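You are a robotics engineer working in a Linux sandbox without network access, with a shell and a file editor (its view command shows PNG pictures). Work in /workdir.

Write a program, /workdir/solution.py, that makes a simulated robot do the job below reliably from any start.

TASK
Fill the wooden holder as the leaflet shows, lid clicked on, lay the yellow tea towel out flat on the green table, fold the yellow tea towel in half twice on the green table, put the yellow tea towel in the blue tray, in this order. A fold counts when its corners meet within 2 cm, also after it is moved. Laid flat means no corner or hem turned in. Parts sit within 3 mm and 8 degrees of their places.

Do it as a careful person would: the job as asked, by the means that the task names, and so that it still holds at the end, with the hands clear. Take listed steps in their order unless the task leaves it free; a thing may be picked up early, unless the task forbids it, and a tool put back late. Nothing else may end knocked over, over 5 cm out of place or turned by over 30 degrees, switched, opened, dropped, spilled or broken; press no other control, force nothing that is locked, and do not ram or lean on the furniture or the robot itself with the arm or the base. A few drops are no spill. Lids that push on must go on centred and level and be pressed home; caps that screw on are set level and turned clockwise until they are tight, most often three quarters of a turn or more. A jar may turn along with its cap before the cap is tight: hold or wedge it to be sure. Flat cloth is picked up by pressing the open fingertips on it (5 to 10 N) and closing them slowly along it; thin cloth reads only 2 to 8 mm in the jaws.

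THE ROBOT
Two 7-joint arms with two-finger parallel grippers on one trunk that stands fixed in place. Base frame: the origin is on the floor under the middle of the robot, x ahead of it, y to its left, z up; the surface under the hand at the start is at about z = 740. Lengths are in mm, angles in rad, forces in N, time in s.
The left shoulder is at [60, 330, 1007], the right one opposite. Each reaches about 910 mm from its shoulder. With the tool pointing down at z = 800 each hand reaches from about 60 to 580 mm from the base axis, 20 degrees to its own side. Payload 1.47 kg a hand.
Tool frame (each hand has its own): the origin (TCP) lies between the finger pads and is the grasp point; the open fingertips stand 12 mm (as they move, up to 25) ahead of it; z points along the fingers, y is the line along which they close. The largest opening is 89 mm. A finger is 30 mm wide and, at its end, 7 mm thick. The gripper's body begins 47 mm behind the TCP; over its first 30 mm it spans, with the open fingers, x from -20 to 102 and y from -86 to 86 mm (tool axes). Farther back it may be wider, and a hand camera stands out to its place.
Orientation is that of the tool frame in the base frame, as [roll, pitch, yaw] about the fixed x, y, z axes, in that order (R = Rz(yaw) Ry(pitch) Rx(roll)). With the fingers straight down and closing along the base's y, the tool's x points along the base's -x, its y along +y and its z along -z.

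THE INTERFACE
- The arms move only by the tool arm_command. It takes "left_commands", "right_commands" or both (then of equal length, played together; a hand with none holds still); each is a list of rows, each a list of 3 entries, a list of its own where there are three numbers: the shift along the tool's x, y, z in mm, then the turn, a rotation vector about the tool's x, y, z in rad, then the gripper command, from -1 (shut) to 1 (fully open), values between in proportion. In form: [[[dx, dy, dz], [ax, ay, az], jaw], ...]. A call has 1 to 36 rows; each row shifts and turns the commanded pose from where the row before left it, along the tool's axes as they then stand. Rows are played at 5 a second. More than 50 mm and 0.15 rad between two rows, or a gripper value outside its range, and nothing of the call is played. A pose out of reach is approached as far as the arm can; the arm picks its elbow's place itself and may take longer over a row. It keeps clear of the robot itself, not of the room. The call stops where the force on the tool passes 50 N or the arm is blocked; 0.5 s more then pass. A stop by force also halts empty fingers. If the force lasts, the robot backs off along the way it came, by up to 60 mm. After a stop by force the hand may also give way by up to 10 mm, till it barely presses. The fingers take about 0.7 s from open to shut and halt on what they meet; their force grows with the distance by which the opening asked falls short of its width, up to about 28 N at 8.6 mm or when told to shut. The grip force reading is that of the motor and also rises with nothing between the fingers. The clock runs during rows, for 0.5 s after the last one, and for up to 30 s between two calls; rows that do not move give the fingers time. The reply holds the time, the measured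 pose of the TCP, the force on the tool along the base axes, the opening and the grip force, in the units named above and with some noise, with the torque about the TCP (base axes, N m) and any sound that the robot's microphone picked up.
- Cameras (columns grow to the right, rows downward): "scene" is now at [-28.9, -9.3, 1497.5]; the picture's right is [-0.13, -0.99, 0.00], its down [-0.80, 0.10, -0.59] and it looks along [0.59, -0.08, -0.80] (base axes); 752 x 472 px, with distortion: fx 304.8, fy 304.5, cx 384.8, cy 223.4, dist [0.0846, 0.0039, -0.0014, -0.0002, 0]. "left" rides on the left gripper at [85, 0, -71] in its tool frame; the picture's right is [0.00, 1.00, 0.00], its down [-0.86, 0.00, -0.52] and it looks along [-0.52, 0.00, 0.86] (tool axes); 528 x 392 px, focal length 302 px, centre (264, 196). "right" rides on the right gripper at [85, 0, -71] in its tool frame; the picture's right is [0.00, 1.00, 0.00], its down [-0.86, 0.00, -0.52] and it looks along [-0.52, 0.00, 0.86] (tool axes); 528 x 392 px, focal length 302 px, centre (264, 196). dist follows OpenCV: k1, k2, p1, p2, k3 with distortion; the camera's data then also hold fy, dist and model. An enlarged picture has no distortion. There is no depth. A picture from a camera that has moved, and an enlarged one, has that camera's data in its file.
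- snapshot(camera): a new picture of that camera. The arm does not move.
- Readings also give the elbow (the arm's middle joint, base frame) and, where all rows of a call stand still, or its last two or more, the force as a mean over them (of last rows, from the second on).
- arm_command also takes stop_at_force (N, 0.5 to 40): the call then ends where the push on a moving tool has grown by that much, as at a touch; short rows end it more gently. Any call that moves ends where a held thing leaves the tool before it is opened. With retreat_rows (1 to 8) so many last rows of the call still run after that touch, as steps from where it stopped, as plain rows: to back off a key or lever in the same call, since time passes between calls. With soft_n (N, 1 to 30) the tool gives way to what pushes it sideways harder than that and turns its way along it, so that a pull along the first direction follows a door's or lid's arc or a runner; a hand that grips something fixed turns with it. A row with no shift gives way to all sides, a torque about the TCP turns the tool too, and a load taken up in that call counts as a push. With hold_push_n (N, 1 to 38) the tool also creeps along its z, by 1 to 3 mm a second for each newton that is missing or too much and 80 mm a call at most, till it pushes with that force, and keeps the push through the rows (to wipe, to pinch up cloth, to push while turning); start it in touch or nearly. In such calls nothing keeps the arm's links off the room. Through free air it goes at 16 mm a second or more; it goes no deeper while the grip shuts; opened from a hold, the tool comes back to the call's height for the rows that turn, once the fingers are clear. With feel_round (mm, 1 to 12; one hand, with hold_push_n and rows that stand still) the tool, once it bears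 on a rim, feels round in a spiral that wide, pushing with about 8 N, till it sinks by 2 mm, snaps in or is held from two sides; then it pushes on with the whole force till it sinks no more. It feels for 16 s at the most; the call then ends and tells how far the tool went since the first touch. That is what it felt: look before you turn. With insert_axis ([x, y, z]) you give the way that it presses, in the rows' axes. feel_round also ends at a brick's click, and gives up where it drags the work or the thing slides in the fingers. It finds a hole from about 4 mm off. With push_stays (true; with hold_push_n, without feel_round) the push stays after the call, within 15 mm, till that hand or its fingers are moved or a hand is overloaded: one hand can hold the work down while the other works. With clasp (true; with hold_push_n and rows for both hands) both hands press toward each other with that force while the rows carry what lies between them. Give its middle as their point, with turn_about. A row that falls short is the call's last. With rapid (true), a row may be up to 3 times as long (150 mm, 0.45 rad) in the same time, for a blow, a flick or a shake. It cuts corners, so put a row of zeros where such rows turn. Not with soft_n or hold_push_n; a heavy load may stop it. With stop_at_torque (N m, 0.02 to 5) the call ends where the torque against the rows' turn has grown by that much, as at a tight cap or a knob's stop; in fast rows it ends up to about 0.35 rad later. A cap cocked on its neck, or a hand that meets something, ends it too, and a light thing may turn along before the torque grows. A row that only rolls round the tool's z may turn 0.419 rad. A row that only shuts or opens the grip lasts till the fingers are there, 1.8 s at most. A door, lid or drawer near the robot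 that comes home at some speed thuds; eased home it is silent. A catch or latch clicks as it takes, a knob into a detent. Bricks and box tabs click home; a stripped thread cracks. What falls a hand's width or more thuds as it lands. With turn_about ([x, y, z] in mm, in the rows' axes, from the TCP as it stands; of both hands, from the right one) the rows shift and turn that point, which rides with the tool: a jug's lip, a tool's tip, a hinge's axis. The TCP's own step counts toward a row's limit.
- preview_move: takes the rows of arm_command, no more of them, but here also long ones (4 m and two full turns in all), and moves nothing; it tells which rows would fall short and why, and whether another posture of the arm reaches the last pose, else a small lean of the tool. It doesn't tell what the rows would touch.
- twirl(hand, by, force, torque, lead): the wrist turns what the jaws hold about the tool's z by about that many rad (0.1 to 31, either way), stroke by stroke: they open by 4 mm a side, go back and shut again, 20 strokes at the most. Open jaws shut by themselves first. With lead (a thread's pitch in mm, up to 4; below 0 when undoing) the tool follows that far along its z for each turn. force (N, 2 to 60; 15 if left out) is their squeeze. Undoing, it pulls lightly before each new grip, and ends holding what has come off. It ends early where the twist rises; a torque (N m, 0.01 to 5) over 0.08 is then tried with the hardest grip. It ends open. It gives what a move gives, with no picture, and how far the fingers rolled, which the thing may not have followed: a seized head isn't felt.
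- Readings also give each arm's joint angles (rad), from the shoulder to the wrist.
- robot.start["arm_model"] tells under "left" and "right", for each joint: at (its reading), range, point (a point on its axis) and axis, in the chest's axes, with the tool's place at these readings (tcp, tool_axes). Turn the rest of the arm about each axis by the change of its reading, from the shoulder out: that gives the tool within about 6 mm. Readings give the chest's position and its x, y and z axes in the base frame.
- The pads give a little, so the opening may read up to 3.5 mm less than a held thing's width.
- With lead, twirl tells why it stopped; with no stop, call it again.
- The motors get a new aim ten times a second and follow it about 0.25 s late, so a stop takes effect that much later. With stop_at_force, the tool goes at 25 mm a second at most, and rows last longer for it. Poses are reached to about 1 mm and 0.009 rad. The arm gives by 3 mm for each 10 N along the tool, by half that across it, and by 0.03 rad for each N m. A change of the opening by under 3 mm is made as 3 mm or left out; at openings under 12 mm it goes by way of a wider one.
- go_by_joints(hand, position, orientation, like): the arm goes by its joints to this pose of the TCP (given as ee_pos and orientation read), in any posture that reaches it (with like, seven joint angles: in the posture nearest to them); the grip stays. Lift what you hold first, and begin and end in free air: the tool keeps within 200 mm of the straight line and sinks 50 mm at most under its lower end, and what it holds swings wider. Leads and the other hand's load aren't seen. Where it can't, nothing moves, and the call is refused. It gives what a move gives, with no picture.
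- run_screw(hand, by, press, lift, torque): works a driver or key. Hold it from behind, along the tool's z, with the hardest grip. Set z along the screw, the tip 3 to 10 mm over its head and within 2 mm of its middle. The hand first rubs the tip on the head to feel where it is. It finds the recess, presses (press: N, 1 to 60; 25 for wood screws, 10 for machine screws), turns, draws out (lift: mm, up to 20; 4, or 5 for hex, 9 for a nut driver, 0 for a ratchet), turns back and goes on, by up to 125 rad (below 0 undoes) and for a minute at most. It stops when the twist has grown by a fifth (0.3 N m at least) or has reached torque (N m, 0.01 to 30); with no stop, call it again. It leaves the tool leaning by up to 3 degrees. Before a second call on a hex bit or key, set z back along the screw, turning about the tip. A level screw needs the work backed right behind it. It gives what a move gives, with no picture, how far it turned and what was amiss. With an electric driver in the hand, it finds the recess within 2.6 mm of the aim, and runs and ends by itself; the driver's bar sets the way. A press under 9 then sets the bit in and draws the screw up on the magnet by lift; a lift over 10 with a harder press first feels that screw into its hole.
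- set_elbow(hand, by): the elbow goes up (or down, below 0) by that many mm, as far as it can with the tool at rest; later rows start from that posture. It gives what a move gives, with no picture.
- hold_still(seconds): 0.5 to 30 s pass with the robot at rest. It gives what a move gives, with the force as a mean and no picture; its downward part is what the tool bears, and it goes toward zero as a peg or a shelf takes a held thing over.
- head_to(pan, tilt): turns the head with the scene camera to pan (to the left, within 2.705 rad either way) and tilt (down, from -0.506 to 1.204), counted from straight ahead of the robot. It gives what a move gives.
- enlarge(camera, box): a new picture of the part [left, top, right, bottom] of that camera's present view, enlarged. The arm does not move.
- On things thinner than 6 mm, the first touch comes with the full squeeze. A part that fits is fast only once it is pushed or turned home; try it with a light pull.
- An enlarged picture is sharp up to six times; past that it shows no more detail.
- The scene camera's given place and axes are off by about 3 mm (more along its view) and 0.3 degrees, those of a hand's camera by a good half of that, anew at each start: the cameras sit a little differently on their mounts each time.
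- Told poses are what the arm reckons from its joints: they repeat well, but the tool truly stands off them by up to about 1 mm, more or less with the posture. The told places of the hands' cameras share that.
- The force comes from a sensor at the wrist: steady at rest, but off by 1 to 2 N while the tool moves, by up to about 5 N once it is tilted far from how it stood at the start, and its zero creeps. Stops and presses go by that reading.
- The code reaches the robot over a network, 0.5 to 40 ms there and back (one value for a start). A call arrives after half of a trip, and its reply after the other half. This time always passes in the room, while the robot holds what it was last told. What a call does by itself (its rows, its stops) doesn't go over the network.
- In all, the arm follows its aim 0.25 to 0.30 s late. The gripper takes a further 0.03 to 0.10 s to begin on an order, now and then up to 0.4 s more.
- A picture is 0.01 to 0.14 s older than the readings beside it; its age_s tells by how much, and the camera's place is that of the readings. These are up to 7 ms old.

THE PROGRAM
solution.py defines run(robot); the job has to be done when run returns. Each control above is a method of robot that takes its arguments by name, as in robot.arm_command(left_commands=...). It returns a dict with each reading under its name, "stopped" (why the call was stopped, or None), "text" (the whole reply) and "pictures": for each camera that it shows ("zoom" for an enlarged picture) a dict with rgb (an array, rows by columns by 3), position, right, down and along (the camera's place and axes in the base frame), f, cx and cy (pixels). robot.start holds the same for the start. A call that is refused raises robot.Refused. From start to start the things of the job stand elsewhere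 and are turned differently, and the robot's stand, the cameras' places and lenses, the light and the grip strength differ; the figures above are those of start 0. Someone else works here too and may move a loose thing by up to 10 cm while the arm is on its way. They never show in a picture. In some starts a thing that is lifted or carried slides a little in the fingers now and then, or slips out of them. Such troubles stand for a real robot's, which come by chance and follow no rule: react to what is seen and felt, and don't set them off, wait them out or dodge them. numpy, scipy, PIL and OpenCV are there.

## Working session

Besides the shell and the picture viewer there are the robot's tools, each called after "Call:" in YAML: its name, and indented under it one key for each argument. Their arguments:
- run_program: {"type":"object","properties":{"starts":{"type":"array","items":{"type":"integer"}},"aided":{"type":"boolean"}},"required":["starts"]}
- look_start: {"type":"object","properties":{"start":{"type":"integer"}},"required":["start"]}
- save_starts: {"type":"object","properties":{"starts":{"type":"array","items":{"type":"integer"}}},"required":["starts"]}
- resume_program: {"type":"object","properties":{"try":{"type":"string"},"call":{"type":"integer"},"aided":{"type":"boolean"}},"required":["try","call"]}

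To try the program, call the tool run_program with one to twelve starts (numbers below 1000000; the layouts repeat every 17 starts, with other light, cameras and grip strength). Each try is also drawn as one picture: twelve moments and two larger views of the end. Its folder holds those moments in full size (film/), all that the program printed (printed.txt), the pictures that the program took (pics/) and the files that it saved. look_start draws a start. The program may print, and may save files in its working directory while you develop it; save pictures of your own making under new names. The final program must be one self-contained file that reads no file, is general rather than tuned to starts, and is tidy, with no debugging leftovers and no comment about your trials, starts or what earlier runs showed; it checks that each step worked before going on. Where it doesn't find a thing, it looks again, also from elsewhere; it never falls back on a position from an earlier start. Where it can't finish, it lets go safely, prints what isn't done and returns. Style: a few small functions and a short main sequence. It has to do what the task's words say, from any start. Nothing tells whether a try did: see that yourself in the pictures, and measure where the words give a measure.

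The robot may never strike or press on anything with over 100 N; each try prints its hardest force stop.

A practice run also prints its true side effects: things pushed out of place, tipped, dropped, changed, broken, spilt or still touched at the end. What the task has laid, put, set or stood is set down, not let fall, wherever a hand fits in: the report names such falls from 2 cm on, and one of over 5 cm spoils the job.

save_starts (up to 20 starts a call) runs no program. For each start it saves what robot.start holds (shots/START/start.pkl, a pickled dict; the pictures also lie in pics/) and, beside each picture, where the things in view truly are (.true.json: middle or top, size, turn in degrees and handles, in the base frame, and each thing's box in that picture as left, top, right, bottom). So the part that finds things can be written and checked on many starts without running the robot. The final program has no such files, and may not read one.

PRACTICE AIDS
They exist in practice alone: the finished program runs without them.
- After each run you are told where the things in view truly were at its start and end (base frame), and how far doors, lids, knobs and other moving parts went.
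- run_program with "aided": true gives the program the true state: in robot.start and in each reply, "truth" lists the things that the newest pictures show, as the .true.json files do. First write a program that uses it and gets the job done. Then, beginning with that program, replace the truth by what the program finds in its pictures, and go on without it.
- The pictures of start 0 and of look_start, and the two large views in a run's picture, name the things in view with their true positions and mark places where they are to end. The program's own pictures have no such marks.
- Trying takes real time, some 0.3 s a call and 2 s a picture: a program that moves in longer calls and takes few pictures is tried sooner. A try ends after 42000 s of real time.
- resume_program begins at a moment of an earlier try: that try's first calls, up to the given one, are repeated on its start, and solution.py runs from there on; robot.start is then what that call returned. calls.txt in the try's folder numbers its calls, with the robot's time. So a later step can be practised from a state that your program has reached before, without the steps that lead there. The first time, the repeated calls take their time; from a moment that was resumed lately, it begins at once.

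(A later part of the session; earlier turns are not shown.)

```bash
cd /workdir/dev && cat towel.py
```

```text
# ---------------------------------------------------------------- handling the towel

RNG = np.random.default_rng()
TRY = dict(inset=int(RNG.choice([34, 45])))
JUTTING = 20  # how far a side stands out over the table's front edge when it is taken from below
ASIDE = 15  # the folded towel's hems are taken this far to the left of their middle, toward the loose corners
TRAY = np.array([299.0, 229.0])
PRESS = 8  # the force with which fingertips bear on the cloth
NEAR_TABLE = 300  # with its front edge nearer than this, the hands have little room between it and the trunk
HIGH = 470  # held at this height, the towel hangs free


def pinch_pose(hand, xy, turns, gap, least_pitch=0.0, later=0.0):
    """The effort and the hand's pose with the fingertips down at xy, at the easiest of these headings.

    The wrist must have room to turn on by `later`.
    """
    ahead, choices = bearing(hand, xy), []
    for turn, penalty in turns:
        twist = wrap(turn - ahead)
        way, most = heading(turn) * np.sign(np.cos(twist)), max(abs(twist), abs(twist + later))
        for pitch in np.arange(least_pitch, 0.66 * (most < 2.55), 0.05):
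            place = at_height(xy + 12 * np.sin(pitch) * way, TABLE + 15 * np.sin(pitch))
            p = tips_at(pose(xy, 0, ahead + twist, pitch * way), place, gap)
            if in_reach(hand, raised(p, 50)):
                choices.append((pitch * (4 if np.cos(twist) > 0 else 8) + penalty + 0.3 * most, p))
                break
    return min(choices, key=lambda choice: choice[0], default=(np.inf, None))


def along(line, leeway=0):
    """The hand's headings for a ridge along the line, or askew by so many steps, each with its penalty."""
    return [(line + flip + skew, abs(skew)) for flip in (0, np.pi) for skew in np.arange(-leeway, leeway + 1) * np.pi / 12]


def scooping(camera, xy, z, gap, tilt=0.7, turn=0.0):
    """The pose with the nearer fingertip at this place, the fingers tilted toward the heading turn, and the camera on that side."""
    way = heading(turn)
    middle = at_height(xy, TABLE + z) + gap / 2 * np.r_[np.cos(tilt) * way, np.sin(tilt)]
    return tips_at(pose(xy, 0, turn + SIDE[camera] * np.pi / 2, tilt * way), middle, gap)


@dataclass
class Spot:
    """A place for a pinch."""
    xy: np.ndarray
    outward: float  # heading of the ridge that the fingers make, toward the towel's edge
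    gap: float
    quality: float = 1.0


def spot_inside(corner):
    """The pinch for a place of the outline. Heaped cloth seems to reach farther from the head than it does."""
    true = corner.quality > TRUE_CORNER
    inset = 31 if true else 36 + 20 * max(np.cos(corner.outward - angle_of(corner.xy)), 0)
    return Spot(corner.xy - inset * heading(corner.outward), corner.outward, 46 if true else 56, corner.quality)


def spot_on_hem(hem, end, distance, inset):
    """The pinch with the ridge along a hem, so far from its first (0) or last (1) point and facing that end."""
    k = len(hem.points) - 1 - distance if end else distance
    way = angle_of(np.diff(hem.points[max(k - 22, 0):k + 23][[0, -1]], axis=0)[0])
    return Spot(hem.points[k] + inset * heading(way + np.pi / 2), way + np.pi * (not end), 40)


@dataclass
class Hold:
    """A way to take the towel."""
    worth: float
    spots: dict
    poses: dict = None  # for a hem: the hands' poses, to pinch it at once
    cornered: tuple = ()  # the hands that hold a true corner
    same_face: bool = False  # whether the hem is laid down with the same face up, and so not turned over


def passing_room(spots):
    """How far to its own side the nearer hand stays from the other arm; below zero where the arms cross."""
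    near, far = sorted(spots, key=lambda hand: spots[hand].xy[0])
    return SIDE[near] * turned(spots[near].xy - SHOULDER[far], -bearing(far, spots[far].xy))[1]


def giving_way(hand, xy, other):
    """The lean of a hand that makes room for the other arm, which reaches past it."""
    crowding = np.clip(2 - SIDE[hand] * (xy[1] - other[1]) / 100, 0, 1) * np.clip((other[0] - xy[0]) / 100, 0, 1)
    room = np.clip((np.linalg.norm(xy - SHOULDER[hand]) - 300) / 247, 0, 1)  # the wrist cannot come nearer to the shoulder
    return min(0.6 * crowding, np.arcsin(room)) * heading(bearing(hand, xy))


def find_front(rig, guess):
    """The x of the table's front edge. A hand's camera sees it from the table's side, against the floor."""
    grid, view = Map((guess - 20, 180), (guess + 20, 420), 0.5), rig.look("left", (guess + 50, 300), 200)
    green = grid.layer(view, colours(view)["green"], TABLE) > 0.5
    front = guess + 20 - grid.cell * np.median(green.sum(0))
    note("FRONT", guess, front, guess + 20 - grid.cell * np.percentile(green.sum(0), [5, 50, 95]))
    keep("front", view)
    return front if abs(front - guess) < 12 else guess


class Towel:
    """Spreads, folds and carries the towel."""

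    def __init__(self, rig, table, holder):
        self.rig, self.table, self.front = rig, table, find_front(rig, table[0][0] - 5)
        self.lane = placed(holder, prism(box(*HOLDER[:2]), 0, 0))[:, 1].min() - 70  # the left hand's way past the holder
        self.grid = Map(table[0] - 40, table[1] + 40, 4)
        self.free, self.tray, self.missed = np.ones(self.grid.shape, bool), None, []
        self.turned_over = False  # whether it was last laid with the held hem on top, which then opens as it hangs
        self.stage = 0  # how many are done of: laid flat, folded once, folded twice, put away
        self.rounds = 100  # how many more times it may be lifted to spread it
        self.creased = False  # whether its far side is a fold, which looks like a hem
        self.nudged = []  # the places from which the tray has been pushed aside
        self.twist = {}  # for each hand that holds cloth: its heading less that of the way out from the other hand

    def observe(self, tag="observe"):
        """The towel as the head sees it with the empty hands out of the way."""
        rig = self.rig
        rig.clear_hands()
        whole, cloth = rig.seek(self.spot_cloth, "towel")
        self.tray = self.spot_tray(whole) or self.tray or rig.seek(self.spot_tray, "tray")[1]
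        self.update_map(whole, cloth)
        frame = cloth.frame()
        close = rig.close_view("scene", whole, at_height(frame.mean(0) + 1.15 * (frame - frame.mean(0)), TABLE))
        cloth = self.cloth_in(close, frame.min(0) - 40, frame.max(0) + 40)
        self.update_map(close, cloth)
        towel_note(tag, close, cloth)
        return cloth

    def spot_cloth(self, view):
        cloth = Cloth(view, self.table[0] - [0, 40], self.table[1] + [0, 40], 2.5)
        return cloth if cloth.area > 5000 else None

    def spot_tray(self, view):
        """The tray's middle and heading, if the view shows about all of it."""
        grid = self.grid
        blue = largest_patch(ndimage.binary_opening(grid.layer(view, colours(view)["blue"], TABLE + 22) > 0.5))
        if blue.sum() * grid.cell ** 2 < 0.85 * TRAY.prod():
            return None
        frame = cv2.boxPoints(cv2.minAreaRect(np.float32(grid.xy[blue]))).astype(float)
        long_side = max(frame[1] - frame[0], frame[2] - frame[1], key=np.linalg.norm)
        return frame.mean(0), wrap(angle_of(long_side), np.pi)

    def update_map(self, view, cloth):
        """Notes where the table is free. What the towel hides stays as it was."""
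        grid, (low, high) = self.grid, self.table
        bare = ndimage.distance_transform_edt(cloth.grid.value(cloth.mask, grid.xy) < 0.5) > 3
        bare &= grid.layer(view, np.ones(view.rgb.shape[:2]), TABLE) > 0.5
        self.free[bare] = grid.layer(view, colours(view)["green"], TABLE)[bare] > 0.5
        inside = np.minimum(grid.xy - low, high - grid.xy).min(-1)
        free = ~ndimage.binary_opening(~self.free, np.ones((4, 4))) | (inside < 10)
        self.clear = (ndimage.distance_transform_edt(free) - ndimage.distance_transform_edt(~free)) * grid.cell
        self.room = np.minimum(self.clear, inside)
        self.clear = np.maximum(self.clear, self.depth_in_tray(grid.xy) - 12)  # fingers have room in the tray too

    def depth_in_tray(self, points):
        middle, turn = self.tray
        return (TRAY / 2 - abs(turned(points - middle, -turn))).min(-1)

    def cloth_in(self, view, low, high):
        return Cloth(view, np.maximum(low, [self.front - 5, -np.inf]), high)

    def leeway(self, middles, turn, length, width):
        """How far rectangles with these middles stay from things and from the table's edges."""
        points = np.stack(np.meshgrid(np.linspace(-0.5, 0.5, 25) * length, np.linspace(-0.5, 0.5, 13) * width), -1)
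        return self.grid.value(self.room, np.reshape(middles, (-1, 1, 2)) + turned(points.reshape(-1, 2), turn)).min(1)

    def place_for(self, length, width, turns=np.radians(np.arange(-12, 13, 2)), aside=None):
        """Middle and heading of a free place near the table's front, with the length running away from the robot."""
        middles = Map((18, -250), (98, 250), 5).xy.reshape(-1, 2) + [self.front + length / 2, 0]
        choices = []
        for turn in turns:
            clear = self.leeway(middles, turn, length, width)
            score = np.minimum(clear, 15) + 0.15 * np.minimum(clear, 50) - 0.2 * middles[:, 0] - 30 * abs(turn)
            score -= 0.03 * abs(middles[:, 1] + 200 * turn) if aside is None else 0.06 * abs(middles[:, 1] - aside)
            score -= 0.3 * np.maximum(np.linalg.norm(middles + turned([75, 112], turn) - SHOULDER["left"], axis=1) - 780, 0)
            choices.append((score.max(), middles[score.argmax()], turn, clear[score.argmax()]))
        note("place", *max(choices, key=lambda choice: choice[0])[1:])
        return max(choices, key=lambda choice: choice[0])[1:3]

    def is_cramped(self):
        """Whether the open towel would not fit beside the tray, which has not yet been pushed from about its place."""
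        if any(np.linalg.norm(self.tray[0] - place) < 60 for place in self.nudged):
            return False
        size = TOWEL[0], TOWEL[1] + 30
        place, slant = self.place_for(*size)
        return self.depth_in_tray(along_sides(place + turned(box(*size), slant), 10)[0]).max() > -2

    def nudge_tray(self):
        """Pushes the tray's end that stands out a few centimetres aside."""
        rig, hand, (middle, turn) = self.rig, "right", self.tray
        lever = np.clip(350 * turn, -100, 100)
        start, end = middle + turned([[lever, -78], [lever, -134 - 0.15 * abs(lever)]], turn)
        p = tips_at(upright(hand, end, TABLE + 60, turn), at_height(start, TABLE + 14), 0)
        rig.move({hand: [raised(p, 120), raised(p, 30)]}, gap=0, rest=1)
        if not rig.move({hand: p}, step=8, stop_at_force=4):
            rig.move({hand: p + np.r_[end - start, 0, 0, 0, 0]}, step=6, stop_at_force=15)
            self.nudged.append(middle)
        note("NUDGED", self.tray, rig.pose(hand) - p, rig.force(hand))

    # -- holding

    def holding(self, hand, xy, z, outward, lean=(0, 0)):
        """The pose at which the held place is there, with its outer side turned that way."""
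        now, ahead = self.rig.pose(hand)[3], bearing(hand, xy)
        turn = now + wrap(outward + self.twist[hand] - now)
        p = upright(hand, xy, TABLE + z + 25, ahead + np.clip(turn - ahead, -2.6, 2.6), lean)
        return tips_at(p, at_height(xy, TABLE + z), 0)

    def tips(self, hand):
        return placed(self.rig.pose(hand), [0, 0, -finger_reach(0)]) - [0, 0, TABLE]

    def holds(self, hand):
        return self.rig.width(hand) > 0.5

    def carry(self, goals, step=25, **options):
        """Moves hands that hold cloth, and checks that they still do and have not been held up."""
        self.rig.move(goals, step=step, **options)
        short = max(np.linalg.norm((self.rig.pose(hand) - np.atleast_2d(goal)[-1])[:3]) for hand, goal in goals.items())
        if not all(map(self.holds, self.twist)) or short > 60 and "stop_at_force" not in options:
            note("LOST", short, [self.rig.width(hand) for hand in self.twist], str(self.rig.state["stopped"])[:200])
            raise Lost

    def edge(self):
        """How the two hands stand: the middle's x, y and height, the heading from right to left, the spacing."""
        left, right = self.tips("left"), self.tips("right")
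        line = np.pi / 2 + wrap(angle_of(left - right) - np.pi / 2)
        return np.array([*(left + right) / 2, line, np.linalg.norm(left - right)])

    def sweep(self, edges, step=25, **options):
        """Takes the two hands through a list of edges. Where they are close, the fingers lean toward each other."""
        stops, goals = [self.edge()], {hand: [] for hand in SIDE}
        for edge in np.array(edges, float):
            count = 1 + int(np.linalg.norm((edge - stops[-1]) * [1, 1, 1, 300, 0]) / 75)
            stops += list(np.linspace(stops[-1], edge, count + 1)[1:])
        for (x, y, z, line, spacing), (hand, side) in product(stops[1:], SIDE.items()):
            own, other = [x, y] + side * spacing / 2 * np.outer([1, -1], heading(line))
            lean = giving_way(hand, own, other) + np.clip((245 - spacing) / 150, 0, 0.4) * unit(other - own)
            goals[hand].append(self.holding(hand, own, z, line + (side - 1) * np.pi / 2, lean))
        self.carry(goals, step, **options)

    def touch(self, poses, gap):
        """Sets the fingertips on the cloth."""
        rig = self.rig
        for hand, p in poses.items():
            rig.move({hand: raised(p, 30)}, gap=gap, step=25, rest=1)
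            if np.linalg.norm(rig.pose(hand)[:2] - p[:2]) > 10:
                note("NOT REACHED", hand, rig.pose(hand) - p, rig.state["text"][-200:])
                raise Lost
            rig.move({hand: raised(p, -8)}, step=5, stop_at_force=4)
        if any(rig.pose(hand)[2] > p[2] + 18 for hand, p in poses.items()):
            note("NOT DOWN", [rig.pose(hand)[2] - p[2] for hand, p in poses.items()])
            raise Lost

    def gather(self, outwards, gap):
        """Closes fingertips that touch the cloth along it, and lifts them a little."""
        rig, gaps = self.rig, [*np.linspace(gap, 0, 10), 0]
        rig.play({hand: [(raised(rig.pose(hand), finger_reach(now) - finger_reach(gap)), now) for now in gaps]
                  for hand in outwards}, hold_push_n=PRESS)
        rig.move({hand: raised(rig.pose(hand), 16) for hand in outwards}, step=8)
        self.twist.update({hand: rig.pose(hand)[3] - outward for hand, outward in outwards.items()})
        note("PINCHED", "+".join(outwards), gap, 0, PRESS, "ok" if all(map(self.holds, outwards)) else "EMPTY", [rig.width(hand) for hand in outwards], *[rig.pose(hand)[3:] for hand in outwards])
        if not all(self.holds(hand) and rig.width(hand) < 25 for hand in outwards):
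            self.release(gap, outwards)
            raise Lost

    def release(self, gap=50, hands=SIDE):
        """Opens the fingers that hold cloth and lifts them off it."""
        rig, hands = self.rig, [hand for hand in hands if self.twist.pop(hand, None) is not None]
< truncated lines 270-447 >
....rub({hand: way[:, :2] + [turned([ahead, span / 2 * side], swing) for swing in swings]
                  for hand, side in SIDE.items()}, swings)

    def smooth(self, middle, tip):
        """Wipes out a corner that is turned in, while the other hand holds the towel down."""
        hand = "left" if tip[1] > middle[1] else "right"
        shares = {hand: [0.8, 1.03], OTHER[hand]: [-0.4, -0.4]}
        self.rub({hand: middle + np.outer(share, tip - middle) for hand, share in shares.items()}, [0, 0])

    def settle(self):
        """Looks at the towel. If it lies open, it is slid off the edge and away from things, and its corners are wiped out."""
        cloth = self.observe()
        for _ in range(4):
            if not cloth.is_open(self.front + 5):
                break
            old, new = cloth.lie(), self.place_for(*TOWEL)
            blunt = [tip for tip in cloth.blunt_tips(0.15) if self.grid.value(self.clear, tip[None])[0] > 22]
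            note("leeway", self.leeway(*old, *TOWEL), self.leeway(*new, *TOWEL))
            if cloth.tips()[:, 0].min() < self.front + 2 or self.leeway(*old, *TOWEL) < min(4, self.leeway(*new, *TOWEL) - 5):
                self.slide([np.r_[old], np.r_[new]], np.clip(1.5 * (new[0] - old[0])[0], -75, min(150, 815 - new[0][0])), 224)
            elif blunt:
                note("SMOOTH", blunt)
                self.smooth(old[0], RNG.choice(blunt))
            else:
                break
            cloth = self.observe()
        return cloth

    def open_out(self, hold, ready):
        """Lifts the towel and lays it out, handy for the next hold; if it is ready for that, flat in its place."""
        self.pinch_hem(hold) if hold.poses else self.pinch_spots(hold.spots)
        self.missed, self.creased = [], False
        if len(self.twist) == 1:
            hand, = self.twist
            self.carry({hand: self.holding(hand, self.tips(hand)[:2], 200, SIDE[hand] * np.pi / 2)})
            return self.put_down()
        drop = self.hang(stretch=not hold.poses)
        if ready and drop > 380 and len(hold.cornered) == 2 and not hold.same_face:
            note("released")
            return self.lay_flat()
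        if hold.poses and hold.cornered and drop > 380:
            length, lane, turn = TOWEL[0], 85, -0.12
        elif hold.poses and "left" in hold.cornered:
            length, lane, turn = TOWEL[1], 5, -0.25
        else:
            length, lane, turn = min(drop + 70, TOWEL[0]), 140, 0
        left = np.array([self.front + 300, min(lane, self.lane)])
        middle = left + turned([length / 2 - 262, -self.edge()[4] / 2], turn)
        if hold.same_face:
            self.lay_forward(middle - (TRY["inset"] + 5) * heading(turn), turn, length, 42)
            self.unpinch(heading(turn))
        else:
            self.lay_forward(middle, turn, length)
        self.release()
        self.turned_over = bool(hold.poses) and not hold.same_face

    def spread(self):
        """Works from any place to a corner and along the hems to a short one, and by that lays the towel out flat."""
        self.stage = 0
        for attempt in range(self.rounds):
            try:
                cloth = self.settle()
                if cloth.is_folded(0) and cloth.tips()[:, 0].min() > self.front - 1:
                    self.stage, self.rounds = 1, self.rounds - attempt
                    return cloth
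                if attempt and self.is_cramped():
                    self.nudge_tray()
                    cloth = self.settle()
                if TAP.t > TRY.get("limit", 1e9): break
                ready, self.turned_over = self.turned_over and cloth.area > 0.88 * np.prod(TOWEL), False
                self.open_out(self.choose_hold(cloth, min(0.04 * attempt, 0.6)), ready)
            except Lost:
                self.put_down()
        raise Trouble("the towel does not lie flat")

    # -- folding

    def hover(self, hand, side):
        """Finds the middle of a side again with the hand's camera, and goes over it; gives the pose for a pinch there."""
        p = pinch_pose(hand, side.xy - 26 * heading(side.outward), along(side.outward), 36)[1]
        if p is None:
            note("NOT IN REACH")
            raise Lost
        above = upright(hand, p, TABLE + 280, p[3])
        self.rig.move({hand: above - np.r_[200 * above[4:], 0, 0, 0, 0]}, gap=FULL_GAP, rest=1)
        view = self.rig.view(hand)
        xy = self.cloth_in(view, side.xy - 290, side.xy + 290).middle_of(side)
        note("side", hand, side.xy, None if xy is None else xy - side.xy, side.outward, *towel_state())
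        keep("side", view, xy=side.xy, outward=side.outward, truth=TAP.truth.get("yellow tea towel"))
        if xy is None:
            note("NOT THERE")
            raise Lost
        p[:2] += xy - side.xy
        self.rig.move({hand: raised(p, 40)}, gap=36, step=30)
        return p

    def flaps(self, hand, outward):
        """How far the cloth lies out to the left and the right of the held place, as the hand's camera sees it."""
        view, xy, band = self.rig.view(hand), self.tips(hand)[:2], Map((-20, -220), (10, 220), 1).xy
        pixels = view.pixels(at_height(xy + turned(band, outward), TABLE + 2))
        yellow, pale = ((sample(image, pixels) > 0.5).sum(0) > 4 for image in (colours(view)["yellow"], tints(view)[0] > -0.14))
        across = band[0, pale & ndimage.binary_dilation(yellow, iterations=11), 1]
        balance_note(self, hand, view, xy, outward, across.max(initial=0), across.min(initial=0))
        return np.array([across.max(initial=0), -across.min(initial=0)])

    def halve(self, cloth):
        """The first fold, laid a little askew. Its lower layer cannot be seen afterward, so it is measured on the way."""
        sides = {"left": cloth.sides()[3], "right": cloth.sides()[1]}
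        self.touch({hand: self.hover(hand, side) for hand, side in sides.items()}, 36)
        self.gather({hand: side.outward for hand, side in sides.items()}, 36)
        x, y, _, line, spacing = self.edge()
        self.sweep([[x, y, 100, line, spacing]], 15, rest=1)
        uneven = max(np.ptp(self.flaps(hand, side.outward)) for hand, side in sides.items())
        self.sweep([[x, y, TOWEL[0] / 2 + 30, line, spacing]], 15, rest=2)
        towel_peek(self.rig, "draped", spacing)
        self.lay_forward(*self.place_for(TOWEL[0] / 2, TOWEL[1], [-0.2]), TOWEL[0] / 2)
        self.release(30)
        if uneven > 15:
            note("UNEVEN", uneven)
            raise Lost

    def turn_round(self, cloth):
        """Gives the halved towel a quarter turn, so that its right side juts over the table's front edge."""
        old, goals = cloth.tips().mean(0), np.array([[self.front + TOWEL[1] / 2 - JUTTING, y] for y in range(-120, 121, 5)])
        awkward = abs(abs(goals[:, 1]) - 55)  # the wrists must fit between the shoulders
        worth = np.minimum(self.leeway(goals + [40, 0], 0, TOWEL[1] - 76, TOWEL[0] / 2), 25) - 0.03 * abs(goals - old)[:, 1]
        goal = goals[np.argmax(worth - 0.1 * awkward - 100 * (awkward > 0.7 * (self.front - 250)))]
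        pivots = Map((self.front + 135, -150), (self.front + 180, 150), 5).xy.reshape(-1, 2)
        worth = np.minimum(self.grid.value(self.clear, pivots), 210) + 0.1 * (pivots[:, 0] - abs(pivots - goal)[:, 1])
        note("pivot", pivots[worth.argmax()], self.grid.value(self.clear, pivots[worth.argmax()][None]), goal, self.leeway(goal + [40, 0], 0, TOWEL[1] - 76, TOWEL[0] / 2))
        self.slide(np.array([[*old, cloth.sides()[2].outward], [*pivots[worth.argmax()], -0.8], [*goal, -np.pi / 2]]), 0, 200)

    def jut(self, middle, turn, goal):
        """Slides the folded towel under the open fingertips, till its middle is at goal and its heading is zero."""
        rig, hand = self.rig, "right"
        p = tips_at(upright(hand, middle, TABLE + 60, turn + np.pi / 2), at_height(middle, TABLE + 4), FULL_GAP)
        rig.move({hand: raised(p, 130)}, gap=FULL_GAP)
        self.touch({hand: p}, FULL_GAP)
        rig.move({hand: rig.pose(hand)}, rest=2, hold_push_n=6)
        shifts = [pose((goal - middle) * axes, 0, -turn) for axes in ([0, 1], [1, 1])]
        rig.move({hand: rig.pose(hand) + shifts}, step=8, hold_push_n=6)
        rig.move({hand: raised(rig.pose(hand), 60)}, step=20)

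    def scoop(self, ys):
        """Takes the jutting side by its faces, with one finger from below; tells whether the hands hold it."""
        rig, near_table = self.rig, self.front < NEAR_TABLE
        less = 0.15 * (len(ys) == 2 and not near_table)  # less tilt keeps the two elbows off the trunk
        way = [(41, -28, 0.55), (23, -32, 0.55), (11, -40, 0.7)] if near_table else [(41, -28, 0.6), (17, -40, 0.75)]
        start, *under = [(out, z + 40 * less, FULL_GAP, tilt - less) for out, z, tilt in [(41, 120, 0.5), *way, (1, -45, 0.85)]]
        closing = [(2, 2, gap, 0.7 - less) for gap in (FULL_GAP, 76, 64, 52, 38, 24, 12, 0)]
        camera = "right" if ys.get("left", -np.inf) > -ys["right"] else "left"

        def poses(stops):
            return {hand: [scooping(camera, (self.front - out, y), *stop) for out, *stop in stops] for hand, y in ys.items()}

        def grip(stops):
            rig.play({hand: [(p, stop[2]) for p, stop in zip(path, stops)] for hand, path in poses(stops).items()})

        if not rig.move(poses([start]), gap=FULL_GAP) and not rig.move(poses(under), step=15, rest=1):
            hand_peek(rig, "right", "under")
            rig.move(poses(closing[:1]), step=8)
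            grip(closing + closing[-1:] * 2)
            hand_peek(rig, "right", "shut")
            if all(3.6 / len(ys) ** 2 < rig.width(hand) < 25 for hand in ys):
                self.twist = {hand: (SIDE[camera] - SIDE[hand]) * np.pi / 2 for hand in ys}
                return True
            grip(closing[::-1])
            rig.move(poses(under[::-1]), step=15)
        rig.move(poses([start]), step=15)
        return False

    def take_side(self, cloth, turn, length, offsets):
        """Brings the side that faces away from the heading turn over the table's edge, and takes all its layers there.

        A pinch from above would miss the lower ones. Gives the middle and the heading that the towel then has.
        """
        for _ in range(5):
            back = max(cloth.sides(), key=lambda side: np.cos(side.outward - turn))
            middle, turn = back.xy - (length / 2 + 2) * heading(back.outward), back.outward
            goal = np.array([self.front + length / 2 - JUTTING, max(middle[1], -140 - offsets["right"])])
            note("jutting?", middle, middle - goal, turn, self.front)
            if abs(turn) > 0.12 / len(offsets) or not -5 < (middle - goal)[0] < 9 or (goal - middle)[1] > 15:
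                self.jut(middle, turn, goal)
            elif self.scoop({hand: middle[1] - turn * (middle[0] - self.front) + y for hand, y in offsets.items()}):
                return middle, turn
            cloth, turn = self.observe("jutted"), 0
        raise Lost

    def quarter(self, cloth):
        """The second fold, across the first: one side is laid on the other."""
        self.turn_round(cloth)
        rig, offsets = self.rig, {"left": 82, "right": -82}
        middle, turn = self.take_side(self.observe("turned"), 0, TOWEL[1], offsets)
        camera, ahead = "left" if rig.pose("left")[3] > 0 else "right", heading(turn)
        held = {hand: self.front - (middle + turned([-TOWEL[1] / 2, y], turn))[0] for hand, y in offsets.items()}

        def poses(places, stops):
            return {hand: [scooping(camera, xy + far * ahead, *stop) for far, *stop in stops] for hand, xy in places.items()}

        self.carry(poses({hand: self.tips(hand)[:2] for hand in SIDE}, [(37, 35, 0, 0.45), (125, 100, 0, 0.1)]), 12, rest=1)
        ends = {hand: self.tips(hand)[:2] + (self.flaps(hand, turn - np.pi / 2)[0] - held[hand] - 15) * ahead for hand in SIDE}
        note("ends", ends, held, *towel_state()[:1])
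        if any(abs(xy[0] + 2 * held[hand] + 11 - self.front - TOWEL[1]) > 25 for hand, xy in ends.items()):
            raise Lost
        self.carry(poses(ends, [(far, z, 0, 0) for far, z in [(-63, 78), (-21, 48), (-2, 26), (0, 13)]]), 12, rest=1)
        hand_peek(rig, "left", "carried")
        note("laid", self.tips("left"), *towel_state()[:1])
        wiping = [(0.9 * max(gap - 16, 0), 13, gap, gap / 270) for gap in (8, 16, 24, 32, 40, 40)]  # tips the hems forward
        rig.play({hand: [(p, stop[2]) for p, stop in zip(path, wiping)] for hand, path in poses(ends, wiping).items()})
        self.release(40)

    # -- putting it away

    def put_away(self, cloth):
        """Lifts the folded towel by its hems, sets its fold into the tray's far end, and lays it down from there."""
        rig, hand = self.rig, "right"

        def over_tray(near, z, gap=0):
            xy = self.tray[0] + turned([-near, ASIDE], self.tray[1])
            tilt = np.interp(np.linalg.norm(xy - SHOULDER[hand]), [350, 430, 760, 900], [0.25, 0.7, 0.7, 1.0])
            return scooping("left", xy, z, gap, tilt, self.tray[1])

        self.take_side(cloth, -np.pi / 2, TOWEL[0] / 2, {hand: ASIDE})
        self.carry({hand: [scooping("left", self.tips(hand)[:2] + [far, 0], z, 0) for far, z in [(20, 80), (132, 250)]]}, 15)
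        self.carry({hand: over_tray(-205, 250)}, 15, rest=1)
        self.tray = self.spot_tray(rig.view("scene")) or self.tray
        for leg in [[(-205, 250), (-185, 215)], [(-105, 160), (22, 70)], [(80, 14)]]:
            self.carry({hand: [over_tray(*stop) for stop in leg]}, 15, rest=1)
            towel_close(rig, "carried", self.tray[0])
        rig.play({hand: [(over_tray(80 + gap, 14 + gap / 2, gap), gap) for gap in (8, 16, 24, 32, 40, 40)]})
        self.release(40)

    def is_put_away(self, cloth):
        """Whether the towel is in the tray and has kept its folded size. Its top seems farther from the head than it is."""
        note("in tray?", self.depth_in_tray(cloth.outline()).min(), cloth.area, cloth.lengths())
        sized = (abs(np.sort(cloth.lengths()) - [159, 159, 229, 229]) < 16).all()
        return sized and self.depth_in_tray(cloth.outline()).min() > -15

    def tidy(self):
        """Spreads the towel, folds it twice and puts it away, going on each time from what is seen of it."""
        cloth = self.spread()
        for _ in range(24):
            note("STAGE", self.stage)
            try:
                (self.halve, self.quarter, self.put_away)[self.stage - 1](cloth)
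                self.stage += 1
            except Lost:
                self.put_down()
            cloth, self.creased = self.observe(("observe", "fold1", "fold2", "tray")[self.stage - 1]), True
            if self.stage == 4 and self.is_put_away(cloth):
                return
            if self.stage == 4 or not cloth.is_folded(self.stage - 1):
                cloth = self.spread()
        raise Trouble("the towel does not take its folds")
```

```bash
cd /workdir/dev && sed -n 268,450p towel.py
```

```text
        """Opens the fingers that hold cloth and lifts them off it."""
        rig, hands = self.rig, [hand for hand in hands if self.twist.pop(hand, None) is not None]
        if hands:
            note("   release at", [self.tips(hand) for hand in hands])
            rig.move({hand: rig.pose(hand) for hand in hands}, gap=gap, rest=2)
            rig.move({hand: raised(rig.pose(hand), 60) for hand in hands}, step=30)

    def unpinch(self, ahead):
        """Sets the held ridge down with its hem ahead, and opens the fingers along the cloth till it lies flat again."""
        rig, forward, way = self.rig, pose(ahead, 0, 0), np.outer([-30, 10, 55], ahead)
        self.release(hands=[hand for hand in SIDE if self.grid.value(self.room, self.tips(hand)[:2] + way).min() < 22])
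        if hands := list(self.twist):
            rig.move({hand: raised(rig.pose(hand), 8 - self.tips(hand)[2]) - 25 * forward for hand in hands}, step=8)
            rig.move({hand: rig.pose(hand) for hand in hands}, rest=3, hold_push_n=PRESS)
            rig.play({hand: [(raised(rig.pose(hand), finger_reach(gap) - finger_reach(0)) + 1.25 * gap * forward, gap)
                             for gap in range(0, 49, 4)] for hand in hands}, hold_push_n=PRESS)
            note("UNPINCHED", hands, TRY["inset"], [rig.force(hand) for hand in hands])

    def put_down(self):
        """After a mishap, lets whatever is still held sink onto the free middle of the table."""
        self.release(hands=[hand for hand in self.twist if not self.holds(hand)])
        if any(self.tips(hand)[2] > 60 or self.tips(hand)[0] < self.front for hand in self.twist):
            for hand in SIDE.keys() - self.twist.keys():
                self.rig.park(hand)
            y, ways = self.place_for(*TOWEL)[0][1], {}
            across = 110 if len(self.twist) == 2 else -110  # one hand alone draws it out from the other side
            for hand in self.twist:
                first, last = (self.front + 300, y + SIDE[hand] * across), (self.front + 130, y + SIDE[hand] * 110)
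                stops = [(self.tips(hand)[:2], 480), (first, 480), (first, 300), (last, 30)]
                ways[hand] = [self.holding(hand, xy, z, SIDE[hand] * np.pi / 2) for xy, z in stops]
            self.rig.move(ways, step=25)
        self.release()

    # -- spreading

    def hindrance(self, spot, p):
        """What speaks against a pinch: things or the table's edge by the fingers, and misses at that place."""
        fingers = spot.xy + np.outer([-1, 0, 1], (spot.gap / 2 + 4) * heading(p[3] + np.pi / 2))
        cramped = self.grid.value(self.clear, fingers).min() < 13 or fingers[:, 0].min() < self.front + 10
        return 60 * cramped + 15 * sum(np.linalg.norm(spot.xy - xy) < 30 for xy in self.missed)

    def plan(self, hand, spot):
        """The effort and the pose of a pinch from which the hand can turn the ridge to its own side."""
        true = spot.quality > TRUE_CORNER
        effort, p = pinch_pose(hand, spot.xy, along(spot.outward, 1 if true else 3), spot.gap,
                               later=true * wrap(SIDE[hand] * np.pi / 2 - spot.outward))
        return (effort, p) if p is None else (effort + self.hindrance(spot, p), p)

    def loose_holds(self, cloth, chance):
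        """Ways to take any places of the outline: far apart, and best of all a true corner for the left hand."""
        depth = ndimage.distance_transform_edt(cloth.mask) * cloth.grid.cell
        spots = [spot for spot in map(spot_inside, cloth.places()) if cloth.grid.value(depth, spot.xy[None])[0] > 12]
        worth = {(hand, k): 0.7 * np.tanh(3 * spot.quality) - 0.15 * self.plan(hand, spot)[0] + chance * RNG.random()
                 for hand in SIDE for k, spot in enumerate(spots)}
        for (hand, k), value in worth.items():
            yield Hold(value - 2.5, {hand: spots[k]})
        for (i, a), (j, b) in permutations(enumerate(spots), 2):
            pair, apart = {"left": a, "right": b}, np.linalg.norm(a.xy - b.xy)
            if apart > 185 and passing_room(pair) > 40:
                value = 1.5 * (a.quality > TRUE_CORNER) + 0.003 * min(apart, 330) + 0.004 * min(passing_room(pair), 160)
                yield Hold(value + worth["left", i] + worth["right", j] - 1.4, pair)

    def hem_poses(self, spots):
        """The effort and the poses for two pinches on a hem, with the hands' cameras on the same side."""
        (near, far), room = sorted(spots, key=lambda hand: spots[hand].xy[0]), passing_room(spots)
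        pitch = 0.4 * (spots[far].xy[0] - spots[near].xy[0] > 130 and room < 230)
        later, choices = wrap(np.pi / 2 - angle_of(spots["left"].xy - spots["right"].xy)), [(np.inf, None)]
        for flip in (0, np.pi) if room > 110 else ():
            plans = {hand: pinch_pose(hand, spot.xy, [(spot.outward + flip + np.pi * (hand == "left"), flip / 8)],
                                      spot.gap, pitch * (hand == near), later) for hand, spot in spots.items()}
            if all(p is not None for _, p in plans.values()):
                effort = sum(effort + self.hindrance(spots[hand], p) for hand, (effort, p) in plans.items())
                choices.append((effort, {hand: plans[hand][1] for hand in (near, far)}))
        return min(choices, key=lambda choice: choice[0])

    def hem_holds(self, hem, chance):
        """Ways to take a hem: best of all a whole short one, by true corners, the left one first."""
        length, luck = len(hem.points), chance * RNG.random()
        for same_face, span in product((True, False), (300, 260, 225, 200)):
            ends = {"left": int(same_face), "right": int(not same_face)}
            first = "right" if hem.cornered[ends["right"]] > hem.cornered[ends["left"]] else "left"
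            second, span = OTHER[first], min(span, length - (24 if hem.cornered[ends[OTHER[first]]] else 8))
            spots = {hand: spot_on_hem(hem, ends[hand], distance, TRY["inset"] if same_face else 30)
                     for hand, distance in [(first, 24), (second, length - span)]}
            effort, poses = self.hem_poses(spots)
            if span > 192 and poses:
                cornered = [hand for hand in SIDE if hem.cornered[ends[hand]] and (hand == first or length - span < 30)]
                faces_away = same_face and hem.points[-1, 1] - hem.points[0, 1] > 0.75 * length  # as it was let go
                worth = [0, 3 + same_face if "left" in cornered else 1.5, 3.3 + 3 * same_face][len(cornered)]
                worth += 2.5 * (abs(length - TOWEL[1]) < 19) - (9 if self.creased else 3.5) * faces_away
                yield Hold(worth + span / 130 - 0.15 * effort + luck, spots, poses, cornered, same_face)

    def choose_hold(self, cloth, chance):
        holds = [*self.loose_holds(cloth, chance), *(hold for hem in cloth.hems() for hold in self.hem_holds(hem, 3 * chance))]
        hold = max(holds, key=lambda hold: hold.worth, default=None)
        if hold is None or hold.worth == -np.inf:
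            raise Trouble("the towel is out of reach")
        hold_note(hold)
        return hold

    def pinch_hem(self, hold):
        for hand, p in hold.poses.items():
            self.rig.move({hand: [upright(hand, p, TABLE + 140, p[3], p[4:]), raised(p, 40)]}, gap=hold.spots[hand].gap)
        self.missed += [spot.xy for spot in hold.spots.values()]
        self.touch(hold.poses, hold.spots["left"].gap)
        self.gather({hand: spot.outward for hand, spot in hold.spots.items()}, hold.spots["left"].gap)

    def pinch_spots(self, spots):
        """Pinches up places of the towel, the nearer one first."""
        for hand in sorted(spots, key=lambda hand: spots[hand].xy[0]):
            spot = spots[hand]
            p, outward = self.plan(hand, spot)[1], spot.outward
            self.rig.move({hand: upright(hand, p, TABLE + 140, p[3])}, gap=spot.gap)
            self.missed.append(spot.xy)
            self.touch({hand: p}, spot.gap)
            self.gather({hand: outward}, spot.gap)
            self.missed.pop()
            if spot.quality < TRUE_CORNER:
                self.twist[hand], outward = -1.3 * SIDE[hand], SIDE[hand] * np.pi / 2
            if len(self.twist) < len(spots):
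                lean = giving_way(hand, spot.xy, spots[OTHER[hand]].xy) - [0, 0.2 * SIDE[hand]]
                self.carry({hand: self.holding(hand, spot.xy, 22, outward, lean)})

    def hang(self, stretch):
        """Lifts the towel, and pulls it taut between the hands if need be; tells how far it hangs down."""
        x, y, _, line, spacing = self.edge()
        spacing, high = max(spacing - 8, 180 * stretch), [self.front + 130, min(self.lane - 140, -40), HIGH, np.pi / 2]
        self.sweep([[x, y, 200, line, spacing], [*high, spacing]], 30, rest=3)
        if stretch:
            self.sweep([[*high, 540]], 5, stop_at_force=2.5)
            self.sweep([[*high, self.edge()[4] - 6]])
        view, drops = self.rig.view("scene"), np.arange(100, HIGH, 5)
        points = np.stack(np.broadcast_arrays(high[0], high[1] + np.arange(-150, 151, 10), TABLE + HIGH - drops[:, None]), -1)
        seen = (sample(colours(view)["yellow"], view.pixels(points)) > 0.5).sum(1) > 1
        towel_peek(self.rig, "stretched", self.edge()[4], drops[seen].max(initial=100), view=view)
        return drops[seen].max(initial=100)

    def lay_forward(self, middle, turn, length, low=16):
        """Draws what hangs from the hands over the table's front edge, so that it comes to lie behind them."""
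        line, spacing, ahead = turn + np.pi / 2, self.edge()[4], heading(turn)
        start, end = middle - (middle[0] - self.front + 66) / ahead[0] * ahead, middle + (length / 2 - 28) * ahead
        tips = end + turned(box(110, spacing + 50), turn)
        low = low if self.grid.value(self.room, tips).min() > 0 else 42
        self.sweep([[*start, min(length + 30, HIGH), line, spacing], [*start, length / 2, line, spacing]], 30, rest=2)
        self.sweep([[*(end - 60 * ahead), low + 32, line, spacing], [*end, low, line, spacing]], 20)

    def lay_flat(self):
        """Lays the hanging towel down from its free hem on, till the held hem hangs over the table's front edge.

        When it is slid forward from there, the edge straightens what the pinches have creased.
        """
        middle, turn = self.place_for(*TOWEL)
        line, spacing, ahead = turn + np.pi / 2, self.edge()[4], heading(turn)
        brink = middle - (middle[0] - self.front) / ahead[0] * ahead
        end = (-50, 25) if self.front < NEAR_TABLE else (-65, -15)
        way = [[*(brink + far * ahead), z, line, spacing] for far, z in [(370, HIGH), (370, 415), (290, 375), (-46, 26), end]]
        self.sweep(way[:1], rest=4)
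        self.sweep(way[1:], 15)
        self.release()

    def rub(self, paths, swings):
        """Draws the shut fingertips of both hands along their paths on the cloth, swung by these angles on the way."""
        rig, poses, shifts = self.rig, {}, {}
        for hand, path in paths.items():
            farthest = max(path, key=lambda xy: np.linalg.norm(xy - SHOULDER[hand]))
            p = upright(hand, farthest, TABLE + 60, bearing(hand, farthest) + swings[0])
            poses[hand] = tips_at(p, at_height(path[0], TABLE + 15 * np.linalg.norm(p[4:])), 0)
            shifts[hand] = [pose(xy - path[0], 0, swing - swings[0]) for xy, swing in zip(path[1:], swings[1:])]
        rig.move({hand: [raised(p, 130), raised(p, 40)] for hand, p in poses.items()}, gap=0)
        self.touch(poses, 0)
        rig.move({hand: rig.pose(hand) for hand in SIDE}, rest=2, hold_push_n=PRESS)
        rig.move({hand: rig.pose(hand) + shifts[hand] for hand in SIDE}, step=10, hold_push_n=PRESS)
        note("SLID", [path[-1] - path[0] for path in paths.values()], [rig.pose(hand) - poses[hand] - shifts[hand][-1] for hand in SIDE], [rig.force(hand) for hand in SIDE])
        rig.move({hand: raised(rig.pose(hand), 60) for hand in SIDE}, step=20)

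    def slide(self, stops, ahead, span):
        """Slides the towel under the fingertips, through these stops for its middle and heading."""
        way = np.vstack([stops[0], *(np.linspace(a, b, 2 + int(abs(b[2] - a[2]) / 0.15))[1:] for a, b in zip(stops, stops[1:]))])
        swings = way[:, 2] - way[[0, -1], 2].mean()
        self.rub({hand: way[:, :2] + [turned([ahead, span / 2 * side], swing) for swing in swings]
                  for hand, side in SIDE.items()}, swings)

    def smooth(self, middle, tip):
```

```bash
cd /workdir/dev && cat cloth.py
```

```text
# ---------------------------------------------------------------- seeing the towel

TOWEL = (450.0, 315.0)
TRUE_CORNER = 0.35  # from this quality on, a pointed place is most likely a corner of the hems


class Lost(Exception):
    """The towel is not in the fingers, or not where it should be."""


@dataclass
class Corner:
    xy: np.ndarray
    outward: float  # heading of its tip
    quality: float  # near 1 for a corner of the hems that lies flat and bare


@dataclass
class Hem:
    points: np.ndarray  # a millimetre apart, with the cloth on their left
    cornered: list  # whether the first point is a true corner, and whether the last is


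def evenly(points):
    """Points a millimetre apart along a line."""
    run = np.r_[0, np.linalg.norm(np.diff(points, axis=0), axis=1).cumsum()]
    return np.column_stack([np.interp(np.arange(run[-1]), run, column) for column in points.T])


class Cloth:
    """What a picture shows of the towel, laid onto the table's level."""

    def __init__(self, view, low, high, cell=1.25):
        self.grid = grid = Map(low, high, cell)
        colour, (red, blue) = colours(view), tints(view)

        def layer(image):
            return grid.layer(view, image, TABLE + 1)

        yellow = ndimage.binary_opening(layer(colour["yellow"]) > 0.5, iterations=round(2.5 / cell))
        near_yellow = ndimage.distance_transform_edt(~yellow) * cell < 13
        white = layer((red > -0.14) & (blue > -0.14)) > 0.5
        paper = ndimage.binary_dilation(white & ~near_yellow, iterations=round(18 / cell), mask=white)
        self.ground = (layer(colour["green"] | colour["blue"]) > 0.5) | paper
        cloth = (layer((red > -0.14) & (red < 0.5)) > 0.5) & near_yellow & ~paper
        self.mask = ndimage.binary_fill_holes(largest_patch(ndimage.binary_opening(cloth, iterations=2)))
        self.area = self.mask.sum() * grid.cell ** 2
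        self.light = np.log(layer(view.rgb[..., 0]) + 6)
        along_x, along_y = np.gradient(ndimage.gaussian_filter(layer(blue), 1))
        self.weave = (along_x + 1j * along_y) ** 4 / (along_x ** 2 + along_y ** 2 + 1e-9)
        self.corners = self.find_corners() if self.area > 1000 and cell < 2 else []

    def outline(self):
        """Points around the towel, counterclockwise and a millimetre apart."""
        cells = max(cv2.findContours(np.uint8(self.mask), cv2.RETR_EXTERNAL, cv2.CHAIN_APPROX_NONE)[0], key=len)
        points = ndimage.gaussian_filter1d(self.grid.xy[cells[:, 0, 1], cells[:, 0, 0]], 1.5, axis=0, mode="wrap")
        return evenly(points[::int(np.sign(cv2.contourArea(np.float32(points), oriented=True)))])

    def find_corners(self):
        """The pointed places of the outline, the most corner-like first."""
        points = self.outline()
        back, ahead = np.roll(points, 25, axis=0) - points, np.roll(points, -25, axis=0) - points
        depth = np.linalg.norm(back + ahead, axis=1) * self.grid.value(self.mask, points + (back + ahead) / 3)
        tips = np.flatnonzero((depth > 14) & (depth == ndimage.maximum_filter1d(depth, 41, mode="wrap")))
        return sorted((self.judge(np.roll(points, -tip, axis=0)) for tip in tips), key=lambda corner: -corner.quality)

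    def judge(self, points):
        """Rates the first of the outline's points: straight hems at a right angle, square to the check, no creases."""
        hems = points[6:42], points[:-42:-1][5:]
        ways = [unit(hem[18:].mean(0) - hem[:18].mean(0)) for hem in hems]
        normals = np.array([turned(way, np.pi / 2) for way in ways])
        crooked = max(np.std(hem @ normal) for hem, normal in zip(hems, normals))
        skew, outward = np.arcsin(ways[0] @ ways[1]), angle_of(-ways[0] - ways[1])
        xy = np.linalg.lstsq(normals, [hem.mean(0) @ normal for hem, normal in zip(hems, normals)], rcond=None)[0]
        if np.linalg.norm(xy - points[0]) > 8:
            xy = points[0]
        inside = self.grid.filled(xy + np.array([[5, 5], [48, 5], [38, 38], [5, 48]]) @ ways) & self.mask
        if inside.sum() < 100:
            return Corner(points[0], outward, 0.0)
        square = -(self.weave[inside].sum() * np.exp(-4j * outward)).real / abs(self.weave[inside]).sum()
        bare = self.grid.value(self.ground, xy + np.vstack([np.outer(np.arange(0, 40, 4), a) - 6 * b
                                                            for a, b in (ways, ways[::-1])])).mean()
        faults = [crooked / 1.0, skew / 0.35, (1 - square) / 0.5, self.light[inside].std() / 0.12, (1 - bare) / 0.3]
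        corner = Corner(xy, outward, 1 / (1 + np.sum(np.square(faults))))
        corner.faults = np.array(faults)
        return corner

    def places(self):
        """The corners, and further places all along the outline."""
        points = self.outline()
        across = turned(np.roll(points, 15, axis=0) - np.roll(points, -15, axis=0), np.pi / 2)
        across *= np.sign(np.sum(across * (points - points.mean(0))))
        return self.corners + [Corner(xy, angle_of(way), 0.0) for xy, way in zip(points[::70], across[::70])]

    def frame(self):
        """The corners of the smallest rectangle around the towel."""
        return cv2.boxPoints(cv2.minAreaRect(np.float32(self.grid.xy[self.mask]))).astype(float)

    def hems(self):
        """Stretches of the outline that are straight and run with the check."""
        points = self.outline()
        back, ahead = points - np.roll(points, 18, axis=0), np.roll(points, -18, axis=0) - points
        way, bend = angle_of((back + ahead).T), wrap(angle_of(ahead.T) - angle_of(back.T))
        inside = points + 26 * heading(way + np.pi / 2).T
        core = self.weave * ndimage.binary_erosion(self.mask, iterations=3)
        real, imaginary, weight = (self.grid.value(ndimage.gaussian_filter(layer, 15 / self.grid.cell), inside)
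                                   for layer in (core.real, core.imag, abs(core)))
        even = (abs(bend) < 0.45) & (((real + 1j * imaginary) * np.exp(-4j * way)).real > 0.15 * weight)
        points, even = (np.roll(values, -abs(bend).argmax(), axis=0) for values in (points, even))
        hems = []
        for run, in ndimage.find_objects(ndimage.label(even)[0]):
            if run.stop - run.start > 150:
                ends = [self.corner_near(end) for end in points[run][[0, -1]]]
                line = np.vstack([ends[0].xy, points[run][::8], ends[1].xy])
                hems.append(Hem(evenly(line), [end.quality > TRUE_CORNER for end in ends]))
        return hems

    def corner_near(self, xy):
        return next((corner for corner in self.corners if np.linalg.norm(corner.xy - xy) < 30), Corner(xy, 0.0, 0.0))

    def tips(self):
        """The outline's four outermost points in the order near left, near right, far right, far left."""
        frame, points = self.frame(), self.outline()
        ways = [unit(unit(frame[k] - frame[k - 1]) + unit(frame[k] - frame[k - 3])) for k in range(4)]
        ways.sort(key=lambda way: (angle_of(way) - np.pi / 2) % (2 * np.pi))
        return np.array([points[np.argmax(points @ way)] for way in ways])

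    def blunt_tips(self, quality, count=4):
        """Those of the first so many tips that are not neat corners of this quality."""
        return [tip for tip in self.tips()[:count] if self.corner_near(tip).quality <= quality]

    def lengths(self):
        """Lengths of the near, right, far and left side."""
        return np.linalg.norm(self.tips() - np.roll(self.tips(), -1, axis=0), axis=1)

    def sides(self):
        """The middles of the near, right, far and left side."""
        middles = (self.tips() + np.roll(self.tips(), -1, axis=0)) / 2
        return [Corner(xy, angle_of(xy - middles[k - 2]), 1.0) for k, xy in enumerate(middles)]

    def middle_of(self, side):
        """Where this picture shows the middle of the side; None if it is not near that place."""
        depth, along = turned(self.grid.xy[self.mask] - side.xy, -side.outward).T
        hem = depth[abs(along) < 15].max(initial=-np.inf)
        if abs(hem) > 35:
            return None
        band = along[(depth < hem - 20) & (depth > hem - 70)]
        shift = band.mean() - 1.5 * np.sin(side.outward)  # the near half is a little stretched from being slid
        note("   band", np.sqrt(12) * band.std(), shift)
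        return side.xy + turned([hem, shift], side.outward) if abs(shift) < 25 else None

    def lie(self):
        """Middle and heading of the open towel, going by its far hem and its long sides."""
        near, far = self.tips().reshape(2, 2, 2).mean(1)
        return far - TOWEL[0] / 2 * unit(far - near), angle_of(far - near)

    def is_open(self, front):
        """Whether the towel lies open lengthwise; its near hem may hang over the table's front edge."""
        near, right, far, left = self.lengths()
        least = np.where(self.tips()[:2, 0] < front, 300, TOWEL[0] - 16)
        wide = abs(far - TOWEL[1]) < 18 and abs(near - TOWEL[1]) < 30
        return wide and ([left, right] > least).all() and self.area > 0.95 * TOWEL[1] * (left + right) / 2

    def wrinkles(self):
        """The area that is shaded by creases."""
        inner, light = ndimage.distance_transform_edt(self.mask) * self.grid.cell > 12, ndimage.gaussian_filter(self.light, 0.7)
        return ((ndimage.grey_closing(light, 11) - light)[inner] > 0.08).sum() * self.grid.cell ** 2

    def is_folded(self, times):
        """Whether the towel looks as it should after so many folds: its size, neat corners where the hems meet, no creases.

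        Corners that miss each other by 2 cm make the hems' side that much longer, or a folded side half as much.
        """
        least, most, corners, quality = [((299, 434, 299, 434), (331, 466, 331, 466), 4, 0.15),
                                         ((299, 210, 288, 210), (329, 234, 329, 234), 2, 0.4),
                                         ((205, 138, 205, 138), (238, 165, 238, 165), 4, 0.25)][times]
        sized = (least < self.lengths()).all() and (self.lengths() < most).all()
        neat = not self.blunt_tips(quality, corners)
        note("folded?", times, sized, [round(float(self.corner_near(tip).quality), 2) for tip in self.tips()], self.wrinkles())
        return sized and neat and self.area > 0.94 * np.prod(TOWEL) / 2 ** times and (times == 0 or self.wrinkles() < 100)
```

```bash
cd /workdir/dev && cat m34.py; python3 m34.py fold2 4 1 090; ls /workdir/view/m.png
```

```text
from m13 import *
import glob, os
# folded observations with their true corner gaps
def samples(tags, runs=('039','042','043','046','047','048','049','05','06')):
    for p in sorted(glob.glob('/workdir/runs/*/log.pkl')):
        run=p.split('/')[-2]
        if not run.startswith(runs): continue
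        for d in loadlog(run):
            if d['tag'] in tags and 'low' in d and d.get('truth'): yield run,d
def gaps(d):
    C=np.array(d['truth']['own_corners'],float); D=np.linalg.norm(C[:,None]-C,axis=-1)
    return D
if __name__=='__main__':
    ims=[]
    for run,d in samples([sys.argv[1]],tuple(sys.argv[4:]) or ('05','06')):
        v=mkview(d); c=Cloth(v,d['low'],d['high']); g=c.grid; D=gaps(d)
        if sys.argv[1]=='fold1' and c.area<55000: continue
        gap=np.sort(D,1)[:,1].max() if sys.argv[1]=='fold1' else D.max()
        im=np.uint8(np.nan_to_num(sample(v.rgb,v.pixels(at_height(g.xy,741)))))[...,::-1].copy()
        def px(p): return tuple(int(x) for x in ((np.array(p[:2])-g.low)/g.cell)[::-1].round())
        for p in d['truth']['own_corners']: cv2.circle(im,px(p),2,(0,0,0),-1)
        im=im[::-1,::-1].copy(); cv2.putText(im,f"{run[1:3]}.{run[9:]}:{d['n']} {gap:.0f}",(3,20),0,.7,(255,255,255),2); ims.append(im)
        print(run,d['n'],round(gap),c.lengths().round(),[round(float(c.corner_near(t).quality),2) for t in c.tips()])
    sheet(ims,int(sys.argv[2]),k=float(sys.argv[3]))
090_start153 437 8 [231. 153. 226. 149.] [0.48, 0.65, 0.71, 0.69]
090_start176 466 17 [226. 153. 222. 160.] [0.71, 0.74, 0.75, 0.32]
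090_start177 566 13 [224. 156. 217. 154.] [0.54, 0.65, 0.25, 0.17]
090_start178 571 10 [225. 152. 225. 158.] [0.67, 0.71, 0.82, 0.63]
090_start179 543 12 [229. 152. 225. 154.] [0.52, 0.61, 0.67, 0.58]
090_start180 368 15 [228. 154. 223. 158.] [0.59, 0.65, 0.75, 0.54]
090_start183 661 10 [228. 154. 233. 154.] [0.68, 0.63, 0.64, 0.07]
090_start187 389 9 [230. 151. 225. 153.] [0.55, 0.68, 0.66, 0.66]
090_start188 426 12 [228. 156. 222. 149.] [0.54, 0.67, 0.71, 0.41]
090_start189 348 10 [229. 152. 226. 150.] [0.47, 0.52, 0.54, 0.77]
090_start190 621 9 [225. 153. 228. 157.] [0.79, 0.68, 0.86, 0.78]
090_start191 468 12 [230. 152. 226. 152.] [0.5, 0.56, 0.52, 0.66]
/workdir/view/m.png
```

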